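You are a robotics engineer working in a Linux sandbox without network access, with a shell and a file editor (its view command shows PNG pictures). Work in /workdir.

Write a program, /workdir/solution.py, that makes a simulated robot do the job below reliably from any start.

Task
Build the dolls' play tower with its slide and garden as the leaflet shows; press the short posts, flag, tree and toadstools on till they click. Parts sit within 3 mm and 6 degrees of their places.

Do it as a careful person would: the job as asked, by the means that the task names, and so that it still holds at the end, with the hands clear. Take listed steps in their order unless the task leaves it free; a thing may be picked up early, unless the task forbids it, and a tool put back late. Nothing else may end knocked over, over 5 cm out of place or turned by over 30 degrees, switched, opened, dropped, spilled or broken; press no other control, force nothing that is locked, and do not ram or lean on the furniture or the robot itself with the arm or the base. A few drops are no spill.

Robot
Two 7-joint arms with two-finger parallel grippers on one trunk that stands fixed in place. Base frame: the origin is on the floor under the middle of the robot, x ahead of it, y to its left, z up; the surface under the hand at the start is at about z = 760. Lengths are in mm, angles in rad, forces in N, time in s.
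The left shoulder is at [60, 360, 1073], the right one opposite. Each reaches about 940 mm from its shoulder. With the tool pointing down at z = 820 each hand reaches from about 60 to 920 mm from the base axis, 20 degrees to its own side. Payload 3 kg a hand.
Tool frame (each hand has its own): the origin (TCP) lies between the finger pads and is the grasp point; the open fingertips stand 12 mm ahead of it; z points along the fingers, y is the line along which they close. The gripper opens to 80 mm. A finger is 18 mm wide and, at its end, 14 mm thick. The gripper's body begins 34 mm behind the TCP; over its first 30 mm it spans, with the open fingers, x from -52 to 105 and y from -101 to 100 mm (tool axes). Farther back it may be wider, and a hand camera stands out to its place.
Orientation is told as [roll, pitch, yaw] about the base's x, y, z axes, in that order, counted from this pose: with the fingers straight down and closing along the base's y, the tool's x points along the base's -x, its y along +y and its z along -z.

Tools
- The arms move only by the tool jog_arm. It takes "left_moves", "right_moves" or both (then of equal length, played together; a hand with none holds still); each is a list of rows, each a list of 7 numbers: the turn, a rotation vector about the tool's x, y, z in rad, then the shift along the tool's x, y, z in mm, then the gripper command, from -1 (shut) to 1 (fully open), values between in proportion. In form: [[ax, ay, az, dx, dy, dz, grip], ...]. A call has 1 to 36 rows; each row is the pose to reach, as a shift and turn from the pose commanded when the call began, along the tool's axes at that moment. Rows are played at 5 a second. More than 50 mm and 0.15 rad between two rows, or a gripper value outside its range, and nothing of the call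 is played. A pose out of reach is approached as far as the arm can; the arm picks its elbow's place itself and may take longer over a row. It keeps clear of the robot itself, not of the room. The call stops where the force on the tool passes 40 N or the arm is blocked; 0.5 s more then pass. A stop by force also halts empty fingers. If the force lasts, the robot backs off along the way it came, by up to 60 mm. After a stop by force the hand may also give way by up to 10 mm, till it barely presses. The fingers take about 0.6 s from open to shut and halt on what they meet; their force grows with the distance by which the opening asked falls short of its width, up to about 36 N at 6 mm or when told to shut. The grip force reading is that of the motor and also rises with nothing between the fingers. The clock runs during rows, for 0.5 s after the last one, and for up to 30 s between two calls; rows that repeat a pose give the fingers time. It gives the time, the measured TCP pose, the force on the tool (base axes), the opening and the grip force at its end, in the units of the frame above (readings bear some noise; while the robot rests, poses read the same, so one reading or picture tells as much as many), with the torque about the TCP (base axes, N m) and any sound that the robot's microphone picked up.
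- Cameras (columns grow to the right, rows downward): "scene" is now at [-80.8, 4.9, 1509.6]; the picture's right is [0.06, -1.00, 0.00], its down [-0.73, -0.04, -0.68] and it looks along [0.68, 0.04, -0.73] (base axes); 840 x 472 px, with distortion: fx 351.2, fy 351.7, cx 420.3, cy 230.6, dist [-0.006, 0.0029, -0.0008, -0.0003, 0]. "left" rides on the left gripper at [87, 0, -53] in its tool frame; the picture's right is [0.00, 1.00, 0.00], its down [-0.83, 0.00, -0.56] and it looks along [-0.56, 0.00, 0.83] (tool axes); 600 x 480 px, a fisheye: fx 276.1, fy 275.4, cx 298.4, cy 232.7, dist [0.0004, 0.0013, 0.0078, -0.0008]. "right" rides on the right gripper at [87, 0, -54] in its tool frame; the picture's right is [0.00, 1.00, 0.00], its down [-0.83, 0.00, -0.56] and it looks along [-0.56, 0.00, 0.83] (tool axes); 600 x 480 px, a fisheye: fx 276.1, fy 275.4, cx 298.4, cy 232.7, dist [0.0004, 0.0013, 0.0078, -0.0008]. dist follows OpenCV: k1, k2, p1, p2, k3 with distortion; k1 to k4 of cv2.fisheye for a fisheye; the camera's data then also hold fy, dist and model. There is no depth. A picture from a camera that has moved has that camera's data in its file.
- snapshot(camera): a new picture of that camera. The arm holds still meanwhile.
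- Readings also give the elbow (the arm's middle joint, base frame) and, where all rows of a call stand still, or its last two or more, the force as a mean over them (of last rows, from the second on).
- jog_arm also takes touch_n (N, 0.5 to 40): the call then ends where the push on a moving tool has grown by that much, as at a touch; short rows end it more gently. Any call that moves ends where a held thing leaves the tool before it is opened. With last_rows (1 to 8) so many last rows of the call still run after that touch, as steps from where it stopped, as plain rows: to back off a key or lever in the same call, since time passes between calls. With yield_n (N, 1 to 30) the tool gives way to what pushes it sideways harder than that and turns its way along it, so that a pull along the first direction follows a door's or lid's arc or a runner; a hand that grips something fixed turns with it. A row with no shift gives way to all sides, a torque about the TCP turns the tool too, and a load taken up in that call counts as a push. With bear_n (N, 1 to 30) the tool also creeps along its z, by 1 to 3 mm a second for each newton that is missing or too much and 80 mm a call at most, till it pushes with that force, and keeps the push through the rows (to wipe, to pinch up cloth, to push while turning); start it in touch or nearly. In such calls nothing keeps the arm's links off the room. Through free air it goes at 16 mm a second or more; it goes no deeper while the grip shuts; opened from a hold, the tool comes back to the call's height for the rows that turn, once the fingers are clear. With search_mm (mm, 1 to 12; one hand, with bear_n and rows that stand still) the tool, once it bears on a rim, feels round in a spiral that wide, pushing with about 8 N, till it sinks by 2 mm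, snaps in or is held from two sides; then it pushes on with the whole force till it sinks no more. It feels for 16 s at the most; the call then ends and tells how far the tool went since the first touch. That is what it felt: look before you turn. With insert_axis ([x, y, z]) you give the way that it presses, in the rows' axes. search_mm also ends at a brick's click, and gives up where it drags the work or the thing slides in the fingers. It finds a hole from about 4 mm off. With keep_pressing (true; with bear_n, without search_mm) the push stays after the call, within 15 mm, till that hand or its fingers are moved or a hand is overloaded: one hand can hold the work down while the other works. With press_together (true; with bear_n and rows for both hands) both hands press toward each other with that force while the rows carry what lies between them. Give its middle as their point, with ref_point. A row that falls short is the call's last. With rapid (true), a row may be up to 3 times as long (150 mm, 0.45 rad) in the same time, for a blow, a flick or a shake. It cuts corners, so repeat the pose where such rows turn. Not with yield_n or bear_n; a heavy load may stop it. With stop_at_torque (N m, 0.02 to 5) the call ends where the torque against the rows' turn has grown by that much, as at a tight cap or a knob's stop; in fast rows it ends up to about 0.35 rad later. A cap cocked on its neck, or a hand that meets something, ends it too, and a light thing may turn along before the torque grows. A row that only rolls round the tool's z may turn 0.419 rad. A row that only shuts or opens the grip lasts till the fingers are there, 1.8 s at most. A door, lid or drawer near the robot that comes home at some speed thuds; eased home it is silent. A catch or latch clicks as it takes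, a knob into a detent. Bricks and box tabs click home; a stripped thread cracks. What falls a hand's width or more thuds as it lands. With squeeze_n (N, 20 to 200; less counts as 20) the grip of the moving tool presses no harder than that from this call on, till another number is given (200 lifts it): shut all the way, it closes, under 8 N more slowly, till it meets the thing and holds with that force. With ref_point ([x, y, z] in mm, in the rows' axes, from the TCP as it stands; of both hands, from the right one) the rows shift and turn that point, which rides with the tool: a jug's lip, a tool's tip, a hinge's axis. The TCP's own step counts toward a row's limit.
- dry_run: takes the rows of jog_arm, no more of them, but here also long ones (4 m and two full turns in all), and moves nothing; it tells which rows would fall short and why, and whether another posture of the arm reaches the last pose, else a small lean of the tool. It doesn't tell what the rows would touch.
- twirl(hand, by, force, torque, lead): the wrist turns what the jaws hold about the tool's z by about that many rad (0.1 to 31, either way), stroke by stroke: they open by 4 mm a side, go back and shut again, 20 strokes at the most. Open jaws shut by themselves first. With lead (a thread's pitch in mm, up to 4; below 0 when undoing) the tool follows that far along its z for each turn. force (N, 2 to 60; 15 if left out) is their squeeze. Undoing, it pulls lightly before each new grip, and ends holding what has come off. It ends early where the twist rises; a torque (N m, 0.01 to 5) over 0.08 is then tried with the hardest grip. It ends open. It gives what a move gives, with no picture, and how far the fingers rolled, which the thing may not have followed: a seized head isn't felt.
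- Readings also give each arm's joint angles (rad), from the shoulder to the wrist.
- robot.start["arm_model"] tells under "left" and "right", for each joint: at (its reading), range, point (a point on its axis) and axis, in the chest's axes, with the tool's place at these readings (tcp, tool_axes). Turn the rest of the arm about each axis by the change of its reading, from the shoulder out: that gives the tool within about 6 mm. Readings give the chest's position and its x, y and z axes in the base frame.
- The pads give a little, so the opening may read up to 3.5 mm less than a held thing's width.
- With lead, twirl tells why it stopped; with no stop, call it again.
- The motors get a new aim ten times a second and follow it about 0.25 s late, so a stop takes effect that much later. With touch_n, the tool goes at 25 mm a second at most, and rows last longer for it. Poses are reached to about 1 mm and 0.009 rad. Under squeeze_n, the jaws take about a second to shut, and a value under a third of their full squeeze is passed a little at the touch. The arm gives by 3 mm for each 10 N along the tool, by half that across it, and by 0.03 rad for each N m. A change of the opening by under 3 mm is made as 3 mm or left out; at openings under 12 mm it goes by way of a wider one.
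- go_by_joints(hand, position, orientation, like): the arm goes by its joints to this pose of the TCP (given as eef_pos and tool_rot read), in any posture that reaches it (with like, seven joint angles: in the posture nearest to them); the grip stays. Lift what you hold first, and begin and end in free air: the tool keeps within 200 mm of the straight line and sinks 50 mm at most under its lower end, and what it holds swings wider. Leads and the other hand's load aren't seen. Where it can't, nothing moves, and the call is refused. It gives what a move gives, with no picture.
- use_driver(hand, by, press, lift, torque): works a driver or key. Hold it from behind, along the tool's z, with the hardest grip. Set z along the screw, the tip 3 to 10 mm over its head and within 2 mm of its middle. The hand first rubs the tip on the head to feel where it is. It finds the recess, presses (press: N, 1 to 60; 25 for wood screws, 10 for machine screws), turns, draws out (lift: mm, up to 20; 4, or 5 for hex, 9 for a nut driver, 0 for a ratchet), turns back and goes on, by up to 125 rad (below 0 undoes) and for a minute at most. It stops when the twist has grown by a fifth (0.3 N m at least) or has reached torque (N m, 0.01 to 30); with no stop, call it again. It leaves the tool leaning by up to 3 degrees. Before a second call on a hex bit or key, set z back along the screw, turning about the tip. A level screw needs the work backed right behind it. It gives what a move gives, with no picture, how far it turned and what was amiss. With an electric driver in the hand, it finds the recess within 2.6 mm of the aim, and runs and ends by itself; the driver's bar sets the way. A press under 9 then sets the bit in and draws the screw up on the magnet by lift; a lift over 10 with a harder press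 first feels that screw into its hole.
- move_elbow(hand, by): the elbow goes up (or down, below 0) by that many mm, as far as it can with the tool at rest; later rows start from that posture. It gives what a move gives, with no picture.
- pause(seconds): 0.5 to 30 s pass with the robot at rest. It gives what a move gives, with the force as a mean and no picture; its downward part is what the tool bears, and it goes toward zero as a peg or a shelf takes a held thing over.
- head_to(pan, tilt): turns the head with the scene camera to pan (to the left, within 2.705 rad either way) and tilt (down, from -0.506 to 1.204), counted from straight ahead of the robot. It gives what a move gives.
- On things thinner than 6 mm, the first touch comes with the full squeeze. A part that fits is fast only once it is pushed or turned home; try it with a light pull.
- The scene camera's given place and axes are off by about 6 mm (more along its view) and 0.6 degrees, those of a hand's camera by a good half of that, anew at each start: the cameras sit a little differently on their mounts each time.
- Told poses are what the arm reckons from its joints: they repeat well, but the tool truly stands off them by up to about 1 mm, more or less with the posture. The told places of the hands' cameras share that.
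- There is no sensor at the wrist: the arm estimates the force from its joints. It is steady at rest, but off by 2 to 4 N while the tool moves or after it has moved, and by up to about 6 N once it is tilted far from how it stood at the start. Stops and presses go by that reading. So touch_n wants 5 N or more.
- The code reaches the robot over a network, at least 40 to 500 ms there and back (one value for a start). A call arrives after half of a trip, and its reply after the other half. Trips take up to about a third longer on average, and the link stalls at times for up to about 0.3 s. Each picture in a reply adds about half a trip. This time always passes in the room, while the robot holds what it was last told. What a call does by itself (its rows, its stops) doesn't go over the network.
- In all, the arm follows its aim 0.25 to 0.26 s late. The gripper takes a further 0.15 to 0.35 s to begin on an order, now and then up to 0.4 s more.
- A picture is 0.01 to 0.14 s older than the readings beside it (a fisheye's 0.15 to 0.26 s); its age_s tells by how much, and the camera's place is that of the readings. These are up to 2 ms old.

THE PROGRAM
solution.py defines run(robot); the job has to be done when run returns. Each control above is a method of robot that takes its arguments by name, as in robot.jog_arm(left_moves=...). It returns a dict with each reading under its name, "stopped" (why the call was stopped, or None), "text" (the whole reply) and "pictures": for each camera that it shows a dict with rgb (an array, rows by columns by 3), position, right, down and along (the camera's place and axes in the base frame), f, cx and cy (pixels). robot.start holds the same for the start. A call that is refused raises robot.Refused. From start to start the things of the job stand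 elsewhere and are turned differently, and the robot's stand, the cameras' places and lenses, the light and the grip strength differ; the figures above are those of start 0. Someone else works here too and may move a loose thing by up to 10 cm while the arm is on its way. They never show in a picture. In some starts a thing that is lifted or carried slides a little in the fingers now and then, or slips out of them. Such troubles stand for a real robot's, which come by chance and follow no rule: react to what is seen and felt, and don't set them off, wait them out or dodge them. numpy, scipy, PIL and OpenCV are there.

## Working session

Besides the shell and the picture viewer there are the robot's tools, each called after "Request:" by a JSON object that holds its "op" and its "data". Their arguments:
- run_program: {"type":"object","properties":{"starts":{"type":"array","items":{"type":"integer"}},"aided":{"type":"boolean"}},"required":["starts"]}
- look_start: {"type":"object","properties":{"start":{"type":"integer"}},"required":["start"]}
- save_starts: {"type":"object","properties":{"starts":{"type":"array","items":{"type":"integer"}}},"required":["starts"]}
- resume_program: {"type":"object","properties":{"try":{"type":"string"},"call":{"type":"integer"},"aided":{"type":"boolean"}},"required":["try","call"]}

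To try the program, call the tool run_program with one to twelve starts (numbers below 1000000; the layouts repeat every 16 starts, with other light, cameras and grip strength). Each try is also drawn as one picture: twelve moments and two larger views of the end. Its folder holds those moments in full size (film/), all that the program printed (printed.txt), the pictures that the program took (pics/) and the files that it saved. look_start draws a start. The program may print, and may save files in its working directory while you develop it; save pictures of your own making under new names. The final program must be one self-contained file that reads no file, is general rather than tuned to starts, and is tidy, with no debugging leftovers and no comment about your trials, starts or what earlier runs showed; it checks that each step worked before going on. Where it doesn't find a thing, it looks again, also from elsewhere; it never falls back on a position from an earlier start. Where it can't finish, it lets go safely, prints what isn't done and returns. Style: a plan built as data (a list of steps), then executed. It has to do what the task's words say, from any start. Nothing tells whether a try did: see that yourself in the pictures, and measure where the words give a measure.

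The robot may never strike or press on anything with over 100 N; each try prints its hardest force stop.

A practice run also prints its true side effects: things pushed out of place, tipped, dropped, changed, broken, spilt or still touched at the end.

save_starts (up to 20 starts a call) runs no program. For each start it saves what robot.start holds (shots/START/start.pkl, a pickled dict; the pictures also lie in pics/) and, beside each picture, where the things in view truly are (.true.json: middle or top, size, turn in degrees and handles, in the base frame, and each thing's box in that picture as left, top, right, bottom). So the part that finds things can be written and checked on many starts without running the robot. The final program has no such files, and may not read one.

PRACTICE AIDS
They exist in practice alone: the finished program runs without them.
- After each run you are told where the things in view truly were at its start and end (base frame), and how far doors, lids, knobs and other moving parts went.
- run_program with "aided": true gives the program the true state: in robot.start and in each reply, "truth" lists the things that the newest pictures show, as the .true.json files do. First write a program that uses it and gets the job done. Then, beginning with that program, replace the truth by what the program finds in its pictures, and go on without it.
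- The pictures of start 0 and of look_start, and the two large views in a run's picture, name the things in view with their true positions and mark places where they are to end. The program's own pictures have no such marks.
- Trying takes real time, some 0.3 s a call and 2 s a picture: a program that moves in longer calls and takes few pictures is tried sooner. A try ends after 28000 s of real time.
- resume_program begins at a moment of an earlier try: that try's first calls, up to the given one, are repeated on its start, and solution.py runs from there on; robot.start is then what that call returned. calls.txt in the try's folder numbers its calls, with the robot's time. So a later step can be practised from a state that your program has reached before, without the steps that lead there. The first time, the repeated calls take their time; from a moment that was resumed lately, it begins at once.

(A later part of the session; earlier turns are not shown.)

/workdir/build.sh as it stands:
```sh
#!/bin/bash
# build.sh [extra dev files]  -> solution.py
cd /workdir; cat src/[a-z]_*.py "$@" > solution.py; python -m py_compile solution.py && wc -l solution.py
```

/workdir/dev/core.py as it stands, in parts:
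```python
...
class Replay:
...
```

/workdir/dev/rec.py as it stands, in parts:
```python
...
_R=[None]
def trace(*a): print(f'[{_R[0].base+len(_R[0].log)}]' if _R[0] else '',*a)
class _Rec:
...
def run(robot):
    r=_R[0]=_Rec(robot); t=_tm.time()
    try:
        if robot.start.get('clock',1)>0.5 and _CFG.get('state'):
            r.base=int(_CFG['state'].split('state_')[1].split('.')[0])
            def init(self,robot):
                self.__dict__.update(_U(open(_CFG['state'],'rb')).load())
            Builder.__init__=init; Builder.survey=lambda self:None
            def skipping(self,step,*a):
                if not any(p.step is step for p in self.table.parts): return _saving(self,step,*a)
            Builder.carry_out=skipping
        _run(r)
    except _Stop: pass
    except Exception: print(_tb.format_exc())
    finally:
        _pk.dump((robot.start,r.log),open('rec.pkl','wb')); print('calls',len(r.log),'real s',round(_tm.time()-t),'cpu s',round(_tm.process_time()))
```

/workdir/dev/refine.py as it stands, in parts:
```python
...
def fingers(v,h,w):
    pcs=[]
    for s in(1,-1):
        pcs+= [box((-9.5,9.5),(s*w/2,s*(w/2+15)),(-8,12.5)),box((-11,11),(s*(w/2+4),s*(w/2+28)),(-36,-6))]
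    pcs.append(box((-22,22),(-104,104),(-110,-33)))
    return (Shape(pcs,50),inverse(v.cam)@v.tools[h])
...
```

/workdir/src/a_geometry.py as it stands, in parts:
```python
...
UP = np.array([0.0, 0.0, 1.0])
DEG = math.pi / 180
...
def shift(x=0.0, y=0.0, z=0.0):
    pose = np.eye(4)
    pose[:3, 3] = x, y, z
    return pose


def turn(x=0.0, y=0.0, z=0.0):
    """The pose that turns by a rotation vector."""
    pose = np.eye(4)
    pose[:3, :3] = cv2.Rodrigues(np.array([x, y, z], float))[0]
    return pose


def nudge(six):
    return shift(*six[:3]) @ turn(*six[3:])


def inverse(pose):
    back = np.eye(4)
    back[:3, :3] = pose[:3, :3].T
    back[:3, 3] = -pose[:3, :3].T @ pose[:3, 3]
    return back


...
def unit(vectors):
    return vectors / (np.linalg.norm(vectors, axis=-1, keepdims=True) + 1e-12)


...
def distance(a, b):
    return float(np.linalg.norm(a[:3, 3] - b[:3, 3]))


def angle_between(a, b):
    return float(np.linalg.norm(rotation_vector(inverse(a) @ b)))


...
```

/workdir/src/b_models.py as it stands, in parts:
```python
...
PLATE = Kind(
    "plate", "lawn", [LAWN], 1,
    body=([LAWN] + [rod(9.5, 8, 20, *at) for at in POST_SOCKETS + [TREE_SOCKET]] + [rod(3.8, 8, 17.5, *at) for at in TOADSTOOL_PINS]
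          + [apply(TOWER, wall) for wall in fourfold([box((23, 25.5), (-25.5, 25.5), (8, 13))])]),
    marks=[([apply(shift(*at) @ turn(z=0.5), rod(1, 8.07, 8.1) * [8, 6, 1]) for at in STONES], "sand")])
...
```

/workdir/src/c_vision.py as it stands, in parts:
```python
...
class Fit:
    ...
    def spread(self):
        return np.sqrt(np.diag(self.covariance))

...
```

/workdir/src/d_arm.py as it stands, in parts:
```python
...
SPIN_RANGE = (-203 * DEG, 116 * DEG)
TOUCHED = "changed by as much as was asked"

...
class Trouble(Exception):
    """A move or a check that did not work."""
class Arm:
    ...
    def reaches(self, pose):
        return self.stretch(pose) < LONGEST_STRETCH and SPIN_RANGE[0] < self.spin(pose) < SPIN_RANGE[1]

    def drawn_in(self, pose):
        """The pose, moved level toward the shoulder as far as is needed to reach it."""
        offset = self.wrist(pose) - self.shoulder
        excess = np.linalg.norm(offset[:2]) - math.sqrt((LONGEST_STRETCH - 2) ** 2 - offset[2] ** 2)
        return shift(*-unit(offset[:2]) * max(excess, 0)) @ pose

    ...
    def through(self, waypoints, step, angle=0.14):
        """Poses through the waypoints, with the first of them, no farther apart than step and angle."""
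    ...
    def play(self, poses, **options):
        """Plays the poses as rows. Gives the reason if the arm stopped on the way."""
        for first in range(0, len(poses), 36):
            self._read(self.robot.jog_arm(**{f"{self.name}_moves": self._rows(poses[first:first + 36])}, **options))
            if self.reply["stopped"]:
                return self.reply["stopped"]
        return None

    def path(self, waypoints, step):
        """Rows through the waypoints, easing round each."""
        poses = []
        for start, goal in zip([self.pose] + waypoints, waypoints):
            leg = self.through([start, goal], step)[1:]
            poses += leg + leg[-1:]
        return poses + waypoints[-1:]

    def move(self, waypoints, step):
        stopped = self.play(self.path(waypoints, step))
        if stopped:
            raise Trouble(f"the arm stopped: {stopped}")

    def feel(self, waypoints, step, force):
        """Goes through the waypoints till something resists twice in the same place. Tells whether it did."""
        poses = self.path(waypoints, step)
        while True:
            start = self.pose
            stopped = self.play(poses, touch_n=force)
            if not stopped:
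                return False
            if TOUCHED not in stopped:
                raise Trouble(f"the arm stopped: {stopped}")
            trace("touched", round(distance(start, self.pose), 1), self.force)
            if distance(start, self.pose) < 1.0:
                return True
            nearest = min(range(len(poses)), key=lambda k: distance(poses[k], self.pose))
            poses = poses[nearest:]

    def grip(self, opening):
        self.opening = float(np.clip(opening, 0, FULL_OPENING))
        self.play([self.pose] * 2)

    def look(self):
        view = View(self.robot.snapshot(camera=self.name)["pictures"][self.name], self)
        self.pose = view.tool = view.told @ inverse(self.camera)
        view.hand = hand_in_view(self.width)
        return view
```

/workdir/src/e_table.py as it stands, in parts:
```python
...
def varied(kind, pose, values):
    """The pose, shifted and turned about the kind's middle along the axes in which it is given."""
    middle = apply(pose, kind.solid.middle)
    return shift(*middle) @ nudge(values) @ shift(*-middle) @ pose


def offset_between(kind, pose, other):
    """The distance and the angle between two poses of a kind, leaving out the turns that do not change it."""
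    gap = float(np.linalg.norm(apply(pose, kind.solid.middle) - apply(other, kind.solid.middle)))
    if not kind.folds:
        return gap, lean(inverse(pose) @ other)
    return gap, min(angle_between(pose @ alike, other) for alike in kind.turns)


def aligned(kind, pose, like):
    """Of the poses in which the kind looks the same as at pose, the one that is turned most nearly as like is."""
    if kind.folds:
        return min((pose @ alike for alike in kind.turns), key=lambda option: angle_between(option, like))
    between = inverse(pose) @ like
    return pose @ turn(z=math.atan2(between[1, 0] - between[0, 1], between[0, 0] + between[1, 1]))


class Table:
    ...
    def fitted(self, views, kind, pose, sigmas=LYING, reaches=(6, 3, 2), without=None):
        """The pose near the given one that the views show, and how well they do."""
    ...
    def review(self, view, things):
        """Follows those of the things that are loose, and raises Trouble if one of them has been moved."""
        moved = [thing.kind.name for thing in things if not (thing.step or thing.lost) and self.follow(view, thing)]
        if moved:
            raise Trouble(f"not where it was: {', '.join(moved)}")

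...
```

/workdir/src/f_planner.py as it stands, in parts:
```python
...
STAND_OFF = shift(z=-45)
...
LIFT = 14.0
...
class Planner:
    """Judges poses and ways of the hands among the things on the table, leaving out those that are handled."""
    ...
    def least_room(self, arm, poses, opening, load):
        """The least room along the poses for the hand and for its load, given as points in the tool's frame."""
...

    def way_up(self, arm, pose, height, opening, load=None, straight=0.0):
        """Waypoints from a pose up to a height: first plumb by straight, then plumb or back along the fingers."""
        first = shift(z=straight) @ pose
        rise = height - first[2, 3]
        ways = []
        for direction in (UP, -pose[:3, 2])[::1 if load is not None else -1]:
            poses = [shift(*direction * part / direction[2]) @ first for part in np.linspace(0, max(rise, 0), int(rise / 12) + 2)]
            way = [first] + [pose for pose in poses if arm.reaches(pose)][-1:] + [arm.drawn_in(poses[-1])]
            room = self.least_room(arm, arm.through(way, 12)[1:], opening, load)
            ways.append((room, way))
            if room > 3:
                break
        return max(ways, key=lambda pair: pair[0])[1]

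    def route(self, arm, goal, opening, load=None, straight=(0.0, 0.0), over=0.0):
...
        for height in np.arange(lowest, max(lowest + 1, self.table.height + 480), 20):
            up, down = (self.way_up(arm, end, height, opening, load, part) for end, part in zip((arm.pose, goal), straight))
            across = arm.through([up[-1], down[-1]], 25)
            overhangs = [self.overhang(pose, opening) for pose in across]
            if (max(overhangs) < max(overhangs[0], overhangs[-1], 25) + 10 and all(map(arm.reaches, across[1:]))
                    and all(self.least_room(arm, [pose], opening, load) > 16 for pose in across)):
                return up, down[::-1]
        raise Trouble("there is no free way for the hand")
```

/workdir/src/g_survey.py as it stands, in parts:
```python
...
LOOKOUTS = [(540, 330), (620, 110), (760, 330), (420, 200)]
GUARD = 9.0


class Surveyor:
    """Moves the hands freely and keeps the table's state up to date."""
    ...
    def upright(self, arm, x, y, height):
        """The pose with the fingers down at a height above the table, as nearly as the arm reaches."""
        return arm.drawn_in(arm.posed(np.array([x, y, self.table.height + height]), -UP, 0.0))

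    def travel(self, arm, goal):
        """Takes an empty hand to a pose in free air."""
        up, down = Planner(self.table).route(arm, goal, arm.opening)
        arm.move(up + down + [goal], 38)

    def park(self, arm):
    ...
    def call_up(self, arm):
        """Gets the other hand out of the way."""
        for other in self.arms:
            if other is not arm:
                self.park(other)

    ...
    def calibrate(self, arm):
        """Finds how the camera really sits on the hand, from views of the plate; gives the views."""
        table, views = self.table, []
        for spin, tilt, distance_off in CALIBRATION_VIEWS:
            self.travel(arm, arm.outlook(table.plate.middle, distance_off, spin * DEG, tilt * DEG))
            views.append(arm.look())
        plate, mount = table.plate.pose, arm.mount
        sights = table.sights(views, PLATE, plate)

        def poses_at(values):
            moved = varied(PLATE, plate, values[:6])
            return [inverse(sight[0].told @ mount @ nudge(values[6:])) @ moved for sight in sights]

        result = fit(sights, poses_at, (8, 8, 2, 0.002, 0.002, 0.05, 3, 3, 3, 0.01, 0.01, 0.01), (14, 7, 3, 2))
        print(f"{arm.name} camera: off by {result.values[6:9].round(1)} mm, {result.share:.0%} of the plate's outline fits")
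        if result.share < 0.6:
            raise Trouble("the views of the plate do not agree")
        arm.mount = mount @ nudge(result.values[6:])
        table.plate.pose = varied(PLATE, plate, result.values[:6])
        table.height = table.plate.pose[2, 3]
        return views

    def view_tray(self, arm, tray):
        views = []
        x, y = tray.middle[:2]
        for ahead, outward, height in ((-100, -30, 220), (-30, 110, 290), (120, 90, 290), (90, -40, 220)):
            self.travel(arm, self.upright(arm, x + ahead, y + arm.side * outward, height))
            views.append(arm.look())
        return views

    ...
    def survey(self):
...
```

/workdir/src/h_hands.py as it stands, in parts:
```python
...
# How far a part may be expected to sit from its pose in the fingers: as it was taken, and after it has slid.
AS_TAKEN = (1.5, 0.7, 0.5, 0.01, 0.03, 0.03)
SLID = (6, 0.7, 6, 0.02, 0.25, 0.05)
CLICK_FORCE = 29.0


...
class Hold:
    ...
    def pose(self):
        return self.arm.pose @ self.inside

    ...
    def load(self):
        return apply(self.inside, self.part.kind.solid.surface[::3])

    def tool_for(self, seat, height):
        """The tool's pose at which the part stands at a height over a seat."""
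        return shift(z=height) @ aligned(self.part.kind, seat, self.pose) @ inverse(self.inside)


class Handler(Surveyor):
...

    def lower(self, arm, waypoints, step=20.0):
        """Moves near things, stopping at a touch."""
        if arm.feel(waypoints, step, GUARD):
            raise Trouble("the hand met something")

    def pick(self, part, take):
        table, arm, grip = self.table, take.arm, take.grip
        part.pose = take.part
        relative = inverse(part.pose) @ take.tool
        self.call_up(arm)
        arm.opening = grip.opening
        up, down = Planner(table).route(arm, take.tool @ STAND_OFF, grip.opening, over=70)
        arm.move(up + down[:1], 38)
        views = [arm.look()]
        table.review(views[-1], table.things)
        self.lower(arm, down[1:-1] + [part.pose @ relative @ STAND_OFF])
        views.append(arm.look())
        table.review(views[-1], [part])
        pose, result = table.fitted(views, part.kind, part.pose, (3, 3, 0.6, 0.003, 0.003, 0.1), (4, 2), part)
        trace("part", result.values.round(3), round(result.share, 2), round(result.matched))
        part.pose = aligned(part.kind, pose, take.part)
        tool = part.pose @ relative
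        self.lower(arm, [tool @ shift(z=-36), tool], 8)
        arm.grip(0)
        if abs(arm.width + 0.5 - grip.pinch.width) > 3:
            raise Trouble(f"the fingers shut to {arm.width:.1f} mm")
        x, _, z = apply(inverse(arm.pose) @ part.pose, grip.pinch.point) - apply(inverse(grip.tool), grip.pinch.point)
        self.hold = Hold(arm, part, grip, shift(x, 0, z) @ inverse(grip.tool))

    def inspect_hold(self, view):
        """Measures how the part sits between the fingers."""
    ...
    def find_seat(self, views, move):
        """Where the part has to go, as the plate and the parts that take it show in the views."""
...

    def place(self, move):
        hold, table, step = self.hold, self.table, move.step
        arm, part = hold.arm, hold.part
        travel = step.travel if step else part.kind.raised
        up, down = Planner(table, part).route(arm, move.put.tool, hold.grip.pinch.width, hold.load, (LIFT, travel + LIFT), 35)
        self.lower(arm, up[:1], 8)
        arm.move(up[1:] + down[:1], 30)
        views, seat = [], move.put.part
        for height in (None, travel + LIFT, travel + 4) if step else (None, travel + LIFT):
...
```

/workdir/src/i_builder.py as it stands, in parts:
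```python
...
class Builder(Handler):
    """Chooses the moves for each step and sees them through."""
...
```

Request:
{"op": "resume_program", "data": {"try": "011_start0", "call": 83}}

```text
start 0: the program ran to its end; ended at 277 s after 34 calls; force stops 0; side effects: none; picture: runs/012_start0/film.png
truly, at the start (base frame, mm): tower lawn plate middle [542.0, 108.0, 770.0], turned -3.0 degrees; toy sandpit middle [704.0, -189.0, 773.0], turned -91.0 degrees; tall post middle [550.0, 404.0, 808.0], turned -90.0 degrees; tall post middle [550.0, 360.0, 808.0], turned -90.0 degrees; tall post middle [550.0, 316.0, 808.0], turned -90.0 degrees; tall post middle [550.0, 272.0, 808.0], turned -90.0 degrees; tower deck middle [638.0, 368.0, 776.0], turned -90.0 degrees; slide chute middle [796.0, -147.0, 804.0], turned -91.0 degrees; toy ladder middle [707.0, -99.0, 804.0], turned 89.0 degrees; toy railing middle [638.0, 274.0, 787.0], turned 0.0 degrees; toy railing middle [776.0, 274.0, 787.0], turned 0.0 degrees; tower roof middle [776.0, 366.0, 794.0], turned -90.0 degrees; short post middle [505.0, 404.0, 804.0], turned -90.0 degrees; short post middle [505.0, 360.0, 804.0], turned -90.0 degrees; short post middle [505.0, 316.0, 804.0], turned -90.0 degrees; short post middle [505.0, 272.0, 804.0], turned -90.0 degrees
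truly, at the end (base frame, mm): tower lawn plate middle [544.0, 105.0, 770.0], turned -3.0 degrees; toy sandpit middle [508.0, 129.0, 777.0], turned 178.0 degrees; tall post middle [550.0, 404.0, 808.0], turned -90.0 degrees; tall post middle [550.0, 360.0, 808.0], turned -90.0 degrees; tall post middle [550.0, 316.0, 808.0], turned -90.0 degrees; tall post middle [550.0, 272.0, 808.0], turned -90.0 degrees; tower deck middle [638.0, 368.0, 776.0], turned -90.0 degrees; slide chute middle [796.0, -147.0, 804.0], turned -91.0 degrees; toy ladder middle [306.0, -31.0, 800.0], turned 90.0 degrees; toy railing middle [638.0, 274.0, 787.0], turned 0.0 degrees; toy railing middle [776.0, 274.0, 787.0], turned 0.0 degrees; tower roof middle [776.0, 366.0, 794.0], turned -90.0 degrees; short post middle [505.0, 404.0, 804.0], turned -90.0 degrees; short post middle [505.0, 360.0, 804.0], turned -90.0 degrees; short post middle [505.0, 316.0, 804.0], turned -90.0 degrees; short post middle [466.0, 91.0, 809.0], turned -153.0 degrees
281
[93] hold [ 0.   1.  -0.8] [-0.5 -2.6 -0.2] 0.76 247 [ 0.7  1.  -1.8] [-0.6 -3.1 -0.2] 0.90 290
[93] plate [-1.6  -1.13 -1.59 -0.    0.   -0.01] 0.93 808
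[93] off [ 3.37 -0.99 61.86] 2.9
[95] hold [-0.2  0.  -0.4] [-0.  -0.7 -0. ] 0.89 288 [ 0.8  0.  -1.2] [-0.  -0.5 -0. ] 0.89 287
[95] plate [ 0.55 -0.16 -0.66 -0.   -0.   -0.  ] 0.91 1516
[95] off [ 0.06  0.32 25.59] 0.7
[97] hold [ 0.   0.  -0.1] [-0.  0.  0.] 0.94 306 [ 0.9  0.  -0.7] [-0.   0.5  0. ] 0.94 305
[97] plate [ 0.25  0.36 -0.03 -0.   -0.    0.  ] 0.91 1373
[97] off [-0.84  0.66 15.6 ] 0.4
[98] touched 4.7 [-0.9  1.1  0.5]
[99] touched 1.2 [ 1.4 -0.3  0.4]
[100] touched 0.4 [0.4 2.  1.7]
[100] touch True [ 0.23  0.69 10.46] [0.4 2.  1.7] 
stopped in row 3 (left hand): the force on the tool changed by as much as was asked; the commanded pose now lies on the row's line, as far along as the tool got
[101] before tool [462.05  93.17 833.02] F [0.4 2.  1.7] plate [541.65 105.7  758.26] -4.05 None
[101] hold [-0.  -0.  -0.2] [-0.  -0.1 -0. ] 0.93 302 [ 0.8 -0.  -0.6] [-0.   0.5 -0.1] 0.91 293
[103] bear 10 tool [462.06  93.1  833.01] F [-1.7  3.4 10.1] plate [541.67 105.79 758.34] -4.08 None
[103] hold [ 0.2  0.  -0.1] [ 0.   0.2 -0. ] 0.94 303 [ 0.9  0.  -0.4] [-0.   0.8 -0.1] 0.90 290
[105] bear 17 tool [461.77  92.12 824.97] F [-2.2  3.3 15.5] plate [542.07 105.15 758.31] -3.95 None
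[105] hold [-0.  -0.  -0.1] [-0.1  0.2 -0. ] 0.81 263 [ 0.6 -0.  -0.4] [-0.1  1.  -0.1] 0.79 257
[107] bear 24 tool [462.04  92.01 824.77] F [-4.   4.4 23.4] plate [542.49 105.07 758.31] -3.92 None
[107] hold [ 0.1 -0.   0. ] [ 0.   0.3 -0. ] 0.83 270 [ 0.7 -0.  -0.2] [-0.   0.9 -0.1] 0.80 258
[109] bear 29 tool [462.18  91.93 824.74] F [-4.7  3.4 28.4] plate [542.64 104.95 758.33] -3.89 None
[109] hold [ 0.1  0.  -0. ] [-0.   0.3 -0. ] 0.81 264 [ 0.5  0.  -0.2] [-0.   0.9 -0.1] 0.80 260
[111] pause tool [462.41  91.81 824.71] F [-4.   3.1 27.9] plate [542.88 104.83 758.34] -3.88 None
[111] hold [ 0.1 -0.  -0. ] [-0.   0.2 -0. ] 0.81 264 [ 0.4 -0.  -0.1] [-0.   0.5 -0. ] 0.82 266
[113] still rows tool [461.88  92.34 824.12] F [-6.7  3.9 28.2] plate [543.13 104.88 758.28] -3.84 snap
[113] hold [0.3 0.  0. ] [-0.  -0.4 -0. ] 0.82 267 [0.  0.  0.1] [-0.  -0.8 -0.1] 0.83 269
[113] press [ 0.6  -0.85  1.07] [-6.7  3.9 28.2] 
heard: snap
[116] placed [-0.35 -0.54  2.31 -0.   -0.01  0.  ] 0.83 238
[117] end tool [458.93  94.7  859.12] F [-0.2  0.3 -0.5] plate [544.61 103.55 758.36] -3.78 None
calls 34 real s 83 cpu s 3
```

```bash
cd /workdir && cat > dev/x2.py <<'EOF'
def run(robot):
    b=Builder(robot); rng=np.random.default_rng(1)
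    for arm,xy in ((b.arms[0],(500,100)),(b.arms[1],(700,-60))):
        b.call_up(arm)
        P=b.upright(arm,*xy,220)@turn(z=.6); b.travel(arm,P)
        side=np.cross(UP,unit((P[:3,3]-arm.shoulder)*[1,1,0]))
        out=np.cross(side,UP)
        for mode in ('plain','side3','side6','dither'):
            E=[];D=[]
            for k in range(7):
                G=shift(*rng.normal(0,.6,2),0)@P
                if mode=='plain': wp=[shift(z=6)@G,G]
                elif mode=='side3': wp=[shift(*side*3+UP*8)@G,shift(z=5)@G,G]
                elif mode=='side6': wp=[shift(*side*6+out*3+UP*9)@G,shift(z=5)@G,G]
                else: wp=[shift(*side*a+UP*6)@G for a in(3,-2,1.2,-.6,0)]+[G]
                arm.play([w for w in wp for _ in range(1 if mode=='dither' else 2)]+[G])
                e=arm.pose[:3,3]-G[:3,3]; p=arm.pose
                arm.play(arm.path([shift(z=-4.5)@p],1.5)); d=arm.pose[:3,3]-p[:3,3]
                E.append((e@out,e@side,e[2])); D.append((d@out,d@side,d[2]))
            E=np.array(E[1:]);D=np.array(D[1:])
            print(arm.name,mode,'err rms',np.sqrt((E**2).mean(0)),'drift mean',D.mean(0),'sd',D.std(0))
EOF
echo '{}' > dev/cfg.json; ./build.sh dev/x2.py dev/rec.py
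```

```text
1702 solution.py
```

Request:
{"op": "run_program", "data": {"starts": [0], "aided": true}}

```text
start 0: the program ran to its end; ended at 231 s after 116 calls; force stops 0; side effects: none; picture: runs/013_start0/film.png
truly, at the start (base frame, mm): tower lawn plate middle [542.0, 108.0, 770.0], turned -3.0 degrees; toy sandpit middle [704.0, -189.0, 773.0], turned -91.0 degrees; tall post middle [550.0, 404.0, 808.0], turned -90.0 degrees; tall post middle [550.0, 360.0, 808.0], turned -90.0 degrees; tall post middle [550.0, 316.0, 808.0], turned -90.0 degrees; tall post middle [550.0, 272.0, 808.0], turned -90.0 degrees; tower deck middle [638.0, 368.0, 776.0], turned -90.0 degrees; slide chute middle [796.0, -147.0, 804.0], turned -91.0 degrees; toy ladder middle [707.0, -99.0, 804.0], turned 89.0 degrees; toy railing middle [638.0, 274.0, 787.0], turned 0.0 degrees; toy railing middle [776.0, 274.0, 787.0], turned 0.0 degrees; tower roof middle [776.0, 366.0, 794.0], turned -90.0 degrees; short post middle [505.0, 404.0, 804.0], turned -90.0 degrees; short post middle [505.0, 360.0, 804.0], turned -90.0 degrees; short post middle [505.0, 316.0, 804.0], turned -90.0 degrees; short post middle [505.0, 272.0, 804.0], turned -90.0 degrees
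truly, at the end (base frame, mm): tower lawn plate middle [542.0, 108.0, 770.0], turned -3.0 degrees; toy sandpit middle [704.0, -189.0, 773.0], turned -91.0 degrees; tall post middle [550.0, 404.0, 808.0], turned -90.0 degrees; tall post middle [550.0, 360.0, 808.0], turned -90.0 degrees; tall post middle [550.0, 316.0, 808.0], turned -90.0 degrees; tall post middle [550.0, 272.0, 808.0], turned -90.0 degrees; tower deck middle [638.0, 368.0, 776.0], turned -90.0 degrees; slide chute middle [796.0, -147.0, 804.0], turned -91.0 degrees; toy ladder middle [707.0, -99.0, 804.0], turned 89.0 degrees; toy railing middle [638.0, 274.0, 787.0], turned 0.0 degrees; toy railing middle [776.0, 274.0, 787.0], turned 0.0 degrees; tower roof middle [776.0, 366.0, 794.0], turned -90.0 degrees; short post middle [505.0, 404.0, 804.0], turned -90.0 degrees; short post middle [505.0, 360.0, 804.0], turned -90.0 degrees; short post middle [505.0, 316.0, 804.0], turned -90.0 degrees; short post middle [505.0, 272.0, 804.0], turned -90.0 degrees
left plain err rms [0.28 0.17 0.19] drift mean [ 0.07 -0.02 -4.5 ] sd [0.25 0.17 0.4 ]
left side3 err rms [0.33 0.32 0.34] drift mean [ 0.04 -0.03 -4.75] sd [0.1  0.1  0.22]
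left side6 err rms [0.27 0.25 0.42] drift mean [-0.03 -0.05 -4.55] sd [0.15 0.19 0.24]
left dither err rms [0.45 0.35 0.38] drift mean [ 0.04  0.2  -4.75] sd [0.15 0.3  0.17]
right plain err rms [0.31 0.23 0.38] drift mean [-0.12  0.06 -4.38] sd [0.23 0.13 0.38]
right side3 err rms [0.52 0.48 0.25] drift mean [-0.18 -0.1  -4.63] sd [0.1  0.39 0.28]
right side6 err rms [0.45 0.28 0.36] drift mean [ 0.02  0.08 -4.4 ] sd [0.14 0.19 0.44]
right dither err rms [0.37 0.23 0.38] drift mean [-0.06  0.07 -4.7 ] sd [0.07 0.19 0.37]
calls 116 real s 157 cpu s 1
```

```bash
cd /workdir/dev && cat > t15.py <<'EOF'
from core import *
import core
_f=core.fit
def fit(sights,poses_at,sigmas,*a,**k):
    r=_f(sights,poses_at,sigmas,*a,**k)
    if len(sigmas)==12: print('  plate',r.values[:3],r.values[3:6]/DEG,'mount',r.values[6:9],r.values[9:]/DEG,'sd z',r.spread[[2,8]],round(r.share,2))
    return r
core.fit=fit
Surveyor.take_stock=lambda *a:None
for f in sys.argv[1:]:
    S=Surveyor(Replay(f)); print(f)
    _c=Surveyor.calibrate
    S.calibrate=lambda arm:(lambda v:(print('  z',S.table.plate.pose[:3,3]),v)[1])(_c(S,arm))
    try: S.survey()
    except Replay.End: pass
EOF
python t15.py 008_start0 010 011 008_start5 | grep -v camera
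```

```text
008_start0
  plate [ 2.31 -1.55 -1.96] [-0.09  0.02 -0.39] mount [0.91 2.33 1.21] [ 0.06 -0.28  0.35] sd z [0.21 0.25] 0.9
  z [540.74 107.26 758.46]
  plate [3.01 0.88 2.06] [-0.2  -0.07 -0.18] mount [ 2.48 -2.64 -1.42] [ 0.1  -0.43  0.4 ] sd z [0.2  0.23] 0.91
  z [543.76 108.1  760.52]
010
  plate [ 2.34 -1.65 -2.42] [-0.08  0.03 -0.39] mount [1.21 2.47 1.49] [ 0.12 -0.34  0.32] sd z [0.22 0.24] 0.89
  z [540.63 107.3  758.36]
  plate [3.14 0.85 2.21] [-0.2  -0.1  -0.02] mount [ 2.35 -2.41 -1.41] [ 0.16 -0.41  0.27] sd z [0.21 0.23] 0.91
  z [543.78 108.12 760.56]
011
  plate [ 2.65 -1.65 -2.49] [-0.09  0.06 -0.61] mount [1.8  1.98 1.5 ] [ 0.05 -0.49  0.47] sd z [0.21 0.25] 0.92
  z [540.78 107.27 758.23]
  plate [2.91 0.74 2.54] [-0.19 -0.11  0.18] mount [ 2.33 -2.42 -1.56] [ 0.12 -0.41  0.27] sd z [0.2  0.23] 0.9
  z [543.72 107.98 760.77]
008_start5
  plate [2.48 1.81 1.53] [-0.07  0.    0.29] mount [-2.   -0.86 -2.18] [ 0.   -0.05  0.17] sd z [0.23 0.27] 0.87
  z [629.85 -24.37 760.61]
  plate [ 0.95 -2.01  0.27] [-0.    0.09  0.38] mount [-1.7   1.12 -0.58] [-0.62  0.32 -0.22] sd z [0.22 0.26] 0.94
  z [630.78 -26.38 760.88]
```

```bash
cd /workdir && python - <<'EOF'
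p='src/g_survey.py'; s=open(p).read()
old=s[s.index("        plate, mount = table.plate.pose, arm.mount"):s.index("    def view_tray")]
new='''        for leeway, reaches in ((3.0, (14, 7, 3)), (0.02, (4, 3, 2))):
            plate, mount = shift(z=table.height - table.plate.pose[2, 3]) @ table.plate.pose, arm.mount
            sights = table.sights(views, PLATE, plate)

            def poses_at(values):
                moved = varied(PLATE, plate, values[:6])
                return [inverse(sight[0].told @ mount @ nudge(values[6:])) @ moved for sight in sights]

            result = fit(sights, poses_at, (8, 8, leeway, 0.002, 0.002, 0.05, 3, 3, 3, 0.01, 0.01, 0.01), reaches)
            if result.share < 0.5:
                raise Trouble("the views of the plate do not agree")
            arm.mount = mount @ nudge(result.values[6:])
            table.plate.pose = varied(PLATE, plate, result.values[:6])
            if abs(result.values[2]) > HEIGHT_DOUBT:
                table.height = table.plate.pose[2, 3]
        trace(arm.name, arm.mount[:3, 3], round(result.share, 2))
        return views

'''
s=s.replace(old,new)
s=s.replace("GUARD = 9.0\n","# The pictures tell the table's height no better than this; within it, the told height holds.\nHEIGHT_DOUBT = 3.5\n")
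open(p,'w').write(s)

p='src/d_arm.py'; s=open(p).read()
old=s[s.index("    def feel("):s.index("    def grip(")]
new='''    def touch(self, poses, force):
        """Plays the poses till the force has grown by so much. Tells whether it has."""
        stopped = self.play(poses, touch_n=force)
        if stopped and TOUCHED not in stopped:
            raise Trouble(f"the arm stopped: {stopped}")
        return bool(stopped)

    def ease(self, waypoints, step=20.0):
        """Moves near things, and gives up if something resists twice in the same place."""
        poses, start = self.path(waypoints, step), self.pose
        while self.touch(poses, GUARD):
            trace("touched", round(distance(start, self.pose), 1), self.force)
            if distance(start, self.pose) < 1.5:
                raise Trouble("the hand met something")
            start = self.pose
            poses = poses[min(range(len(poses)), key=lambda k: distance(poses[k], start)):]

    def push(self, way, force):
        """Goes slowly along a vector till the force has grown by so much. Tells whether it has."""
        return self.touch(self.path([shift(*way) @ self.pose], 1.0), force)

    def press(self, force):
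        """Presses down from a touch, a little toward the shoulder, since the arm gives way outward under load."""
        inward = unit((self.shoulder - self.pose[:3, 3]) * [1, 1, 0])
        return self.push((0.15 * inward - UP) * (GIVE * force + 2.5), force)

'''
s=s.replace(old,new)
s=s.replace('''TOUCHED = ''','''GIVE = 0.33                   # mm for each newton
GUARD = 9.0                   # the force at which a move near things ends
TOUCHED = ''')
open(p,'w').write(s)

p='src/f_planner.py'; s=open(p).read()
s=s.replace('''straight=(0.0, 0.0), over=0.0):
        """The waypoints up from where the hand is, and those from over the goal down to it."""
        lowest = max(arm.pose[2, 3] + straight[0], goal[2, 3] + straight[1] + over)
''','''):
        """Waypoints up from where the hand is, across and down to the goal."""
        lowest = max(arm.pose[2, 3], goal[2, 3])
''').replace("load=None, ):","load=None):")
s=s.replace("""(self.way_up(arm, end, height, opening, load, part) for end, part in zip((arm.pose, goal), straight))""","""(self.way_up(arm, end, height, opening, load) for end in (arm.pose, goal))""")
s=s.replace("                return up, down[::-1]\n","                return up + down[::-1] + [goal]\n")
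old=s[s.index("    def way_up("):s.index("    def route(")]
new='''    def way_up(self, arm, pose, height, opening, load=None):
        """Waypoints from a pose up to a height, plumb or back along the fingers."""
        rise = max(height - pose[2, 3], 0)
        ways = []
        for direction in (UP, -pose[:3, 2])[::1 if load is not None else -1]:
            poses = [shift(*direction * part / direction[2]) @ pose for part in np.linspace(0, rise, int(rise / 12) + 2)]
            way = [within for within in poses if arm.reaches(within)][-1:] + [arm.drawn_in(poses[-1])]
            room = self.least_room(arm, arm.through([pose] + way, 12)[1:], opening, load)
            ways.append((room, way))
            if room > 3:
                break
        return max(ways, key=lambda pair: pair[0])[1]

'''
s=s.replace(old,new)
open(p,'w').write(s)
p='src/g_survey.py'; s=open(p).read()
s=s.replace('''        up, down = Planner(self.table).route(arm, goal, arm.opening)
        arm.move(up + down + [goal], 38)
''','''        arm.move(Planner(self.table).route(arm, goal, arm.opening), 38)
''')
open(p,'w').write(s)

p='src/h_hands.py'; s=open(p).read()
s=s.replace("AS_TAKEN = (1.5, 0.7, 0.5, 0.01, 0.03, 0.03)","AS_TAKEN = (1.5, 0.7, 0.8, 0.01, 0.03, 0.03)")
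s=s.replace("CLICK_FORCE = 29.0\n","CLICK_FORCES = (20, 29, 33, 33)\n")
old=s[s.index("    def lower("):s.index("    def pick(")]
s=s.replace(old,"")
s=s.replace('''        up, down = Planner(table).route(arm, take.tool @ STAND_OFF, grip.opening, over=70)
        arm.move(up + down[:1], 38)
''','''        ready = take.tool @ STAND_OFF
        way = Planner(table).way_up(arm, ready, ready[2, 3] + 60, grip.opening)
        self.travel(arm, way.pop())
''')
s=s.replace("self.lower(arm, down[1:-1] + [part.pose @ relative @ STAND_OFF])","arm.ease(way + [part.pose @ relative @ STAND_OFF])")
s=s.replace("self.lower(arm, [tool @ shift(z=-36), tool], 8)","arm.ease([tool @ shift(z=-36), tool], 8)")
old=s[s.index("    def place("):]
new='''    def line_up(self, seat, height):
        """Brings the held part exactly over a seat, coming down to it each time so that the joints rest alike."""
        hold = self.hold
        for _ in range(3):
            goal = hold.tool_for(seat, height)
            if np.linalg.norm((hold.pose - seat)[:2, 3]) < 0.35 and angle_between(goal, hold.arm.pose) < 0.007:
                break
            hold.arm.move([shift(z=5) @ goal, goal], 10)
            trace("lined", (hold.pose - seat)[:3, 3], round(angle_between(goal, hold.arm.pose) / DEG, 1))

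    def sink(self, seat):
        """Lowers the held part till it touches. Gives its height over the seat."""
        hold = self.hold
        hold.arm.push(-UP * (max((hold.pose - seat)[2, 3], 0) + 5), 6)
        trace("sunk", (hold.pose - seat)[:3, 3], hold.arm.force)
        return (hold.pose - seat)[2, 3]

    def insert(self, seat, step):
        """Lets the held part down into its seat, feeling for it if need be. Tells whether it is in."""
        arm = self.hold.arm
        self.line_up(seat, step.travel + 3)
        for help_it in (None, "press", "search"):
            if help_it == "press":
                arm.press(14)
            elif help_it == "search":
                arm.play([arm.pose] * 2, bear_n=10, search_mm=4, insert_axis=[float(v) for v in -arm.pose[2, :3]])
                trace("search", (self.hold.pose - seat)[:3, 3], arm.reply["text"].split("head pan")[1][22:])
            if self.sink(seat) < 3.5:
                return True
        return False

    def place(self, move):
        hold, table, step = self.hold, self.table, move.step
        arm, part = hold.arm, hold.part
        travel = step.travel if step else part.kind.raised
        planner, width = Planner(table, part), hold.grip.pinch.width
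        arm.ease([shift(z=LIFT) @ arm.pose], 8)
        ready = shift(z=travel + LIFT) @ move.put.tool
        way = planner.way_up(arm, ready, ready[2, 3] + 35, width, hold.load)
        arm.move(planner.route(arm, way[-1], width, hold.load), 30)
        views, seat = [], move.put.part
        for height in (None, travel + LIFT, travel + 3) if step else (None, travel + 6):
            if height:
                arm.ease([hold.tool_for(seat, height)], 12)
            views = views[-1:] + [arm.look()]
            self.inspect_hold(views[-1])
            seat = self.find_seat(views, move)
            trace("off", (hold.pose - seat)[:3, 3], round(offset_between(part.kind, seat, hold.pose)[1] / DEG, 1))
        if step:
            if not self.insert(seat, step):
                raise Trouble("the part does not go in")
            for force in CLICK_FORCES if step.clicks else (10,):
                arm.press(force)
                trace("press", force, (hold.pose - seat)[:3, 3], arm.force, arm.reply.get("heard"))
                if arm.reply.get("heard"):
                    break
        else:
            self.sink(seat)
        part.pose, part.step = aligned(part.kind, seat, hold.pose), step
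        arm.grip(hold.grip.opening)
        self.hold = None
        arm.ease([arm.pose @ STAND_OFF])
        view = arm.look()
        table.review(view, [table.plate])
        pose, result = table.fitted([view], part.kind, part.pose, (0.7, 0.7, 5, 0.02, 0.02, 0.05), (16, 8, 4, 2), part)
        trace("placed", result.values[:3], result.values[3:] / DEG, round(result.share, 2), round(result.matched), "plate", table.plate.pose[:3, 3])


'''
s=s.replace(old,new)
open(p,'w').write(s)
p='dev/rec.py'; s=open(p).read()
s=s.replace("""def trace(*a): print(f'[{_R[0].base+len(_R[0].log)}]' if _R[0] else '',*a)""","""_LOG=open('trace.txt','w')
def trace(*a): print(f'[{_R[0].base+len(_R[0].log)}]' if _R[0] else '',*a,file=_LOG,flush=True)""")
s=s.replace("except Exception: print(_tb.format_exc())","except Exception as e: trace(_tb.format_exc()); print(repr(e))")
open(p,'w').write(s)
EOF
echo '{}' > dev/cfg.json; ./build.sh dev/rec.py
```

```text
1729 solution.py
```

Request:
{"op": "run_program", "data": {"starts": [0,7]}}

```text
start 0: the program ran to its end; ended at 496 s after 216 calls; force stops 0; side effects: none; picture: runs/014_start0/film.png
truly, at the start (base frame, mm): tower lawn plate middle [542.0, 108.0, 770.0], turned -3.0 degrees; toy sandpit middle [704.0, -189.0, 773.0], turned -91.0 degrees; tall post middle [550.0, 404.0, 808.0], turned -90.0 degrees; tall post middle [550.0, 360.0, 808.0], turned -90.0 degrees; tall post middle [550.0, 316.0, 808.0], turned -90.0 degrees; tall post middle [550.0, 272.0, 808.0], turned -90.0 degrees; tower deck middle [638.0, 368.0, 776.0], turned -90.0 degrees; slide chute middle [796.0, -147.0, 804.0], turned -91.0 degrees; toy ladder middle [707.0, -99.0, 804.0], turned 89.0 degrees; toy railing middle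 [638.0, 274.0, 787.0], turned 0.0 degrees; toy railing middle [776.0, 274.0, 787.0], turned 0.0 degrees; tower roof middle [776.0, 366.0, 794.0], turned -90.0 degrees; short post middle [505.0, 404.0, 804.0], turned -90.0 degrees; short post middle [505.0, 360.0, 804.0], turned -90.0 degrees; short post middle [505.0, 316.0, 804.0], turned -90.0 degrees; short post middle [505.0, 272.0, 804.0], turned -90.0 degrees
truly, at the end (base frame, mm): tower lawn plate middle [541.0, 103.0, 770.0], turned -4.0 degrees; toy sandpit middle [505.0, 127.0, 777.0], turned 176.0 degrees; tall post middle [550.0, 404.0, 808.0], turned -90.0 degrees; tall post middle [550.0, 360.0, 808.0], turned -90.0 degrees; tall post middle [550.0, 316.0, 808.0], turned -90.0 degrees; tall post middle [550.0, 272.0, 808.0], turned -90.0 degrees; tower deck middle [505.0, 127.0, 829.0], turned 86.0 degrees; slide chute middle [796.0, -147.0, 804.0], turned -91.0 degrees; toy ladder middle [442.0, 131.0, 808.0], turned 176.0 degrees; toy railing middle [638.0, 274.0, 787.0], turned 0.0 degrees; toy railing middle [776.0, 274.0, 787.0], turned 0.0 degrees; tower roof middle [776.0, 366.0, 794.0], turned -90.0 degrees; short post middle [547.0, 165.0, 809.0], turned -155.0 degrees; short post middle [542.0, 85.0, 809.0], turned 116.0 degrees; short post middle [467.0, 170.0, 809.0], turned -64.0 degrees; short post middle [462.0, 91.0, 809.0], turned -155.0 degrees
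Trouble('not where it was: toadstool')
calls 216 real s 519 cpu s 37

start 7: the program ran to its end; ended at 2551 s after 1225 calls; force stops 1, the hardest at 41 N; side effects: tower short2 is still touched; picture: runs/014_start7/film.png
truly, at the start (base frame, mm): tower lawn plate middle [614.0, -60.0, 770.0], turned -175.0 degrees; toy sandpit middle [765.0, -348.0, 773.0], turned -87.0 degrees; tall post middle [600.0, 254.0, 808.0], turned -90.0 degrees; tall post middle [600.0, 210.0, 808.0], turned -90.0 degrees; tall post middle [600.0, 166.0, 808.0], turned -90.0 degrees; tall post middle [600.0, 122.0, 808.0], turned -90.0 degrees; tower deck middle [688.0, 218.0, 776.0], turned -90.0 degrees; slide chute middle [852.0, -298.0, 804.0], turned -87.0 degrees; toy ladder middle [760.0, -257.0, 804.0], turned 93.0 degrees; toy railing middle [688.0, 124.0, 787.0], turned 0.0 degrees; toy railing middle [826.0, 124.0, 787.0], turned 0.0 degrees; tower roof middle [826.0, 216.0, 794.0], turned -90.0 degrees; short post middle [555.0, 254.0, 804.0], turned -90.0 degrees; short post middle [555.0, 210.0, 804.0], turned -90.0 degrees; short post middle [555.0, 166.0, 804.0], turned -90.0 degrees; short post middle [555.0, 122.0, 804.0], turned -90.0 degrees
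truly, at the end (base frame, mm): tower lawn plate middle [617.0, -59.0, 770.0], turned -174.0 degrees; toy sandpit middle [658.0, -77.0, 777.0], turned -174.0 degrees; tall post middle [600.0, 255.0, 808.0], turned -90.0 degrees; tall post middle [600.0, 211.0, 808.0], turned -90.0 degrees; tall post middle [600.0, 167.0, 808.0], turned -90.0 degrees; tall post middle [599.0, 123.0, 808.0], turned -90.0 degrees; tower deck middle [688.0, 219.0, 776.0], turned -90.0 degrees; slide chute middle [833.0, -301.0, 804.0], turned -88.0 degrees; toy ladder middle [360.0, -86.0, 800.0], turned 0.0 degrees; toy railing middle [688.0, 125.0, 787.0], turned 0.0 degrees; toy railing middle [826.0, 124.0, 787.0], turned 0.0 degrees; tower roof middle [826.0, 216.0, 794.0], turned -90.0 degrees; short post middle [555.0, 255.0, 804.0], turned -90.0 degrees; short post middle [614.0, -41.0, 809.0], turned -67.0 degrees; short post middle [701.0, -113.0, 809.0], turned -99.0 degrees; short post middle [693.0, -33.0, 809.0], turned -99.0 degrees
Trouble('the arm stopped: stopped in row 12 (right hand): the force on the tool passed its limit at 41 N (the readings are from after the stop); the commanded pose is now the measured one')
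calls 1225 real s 2713 cpu s 264
```

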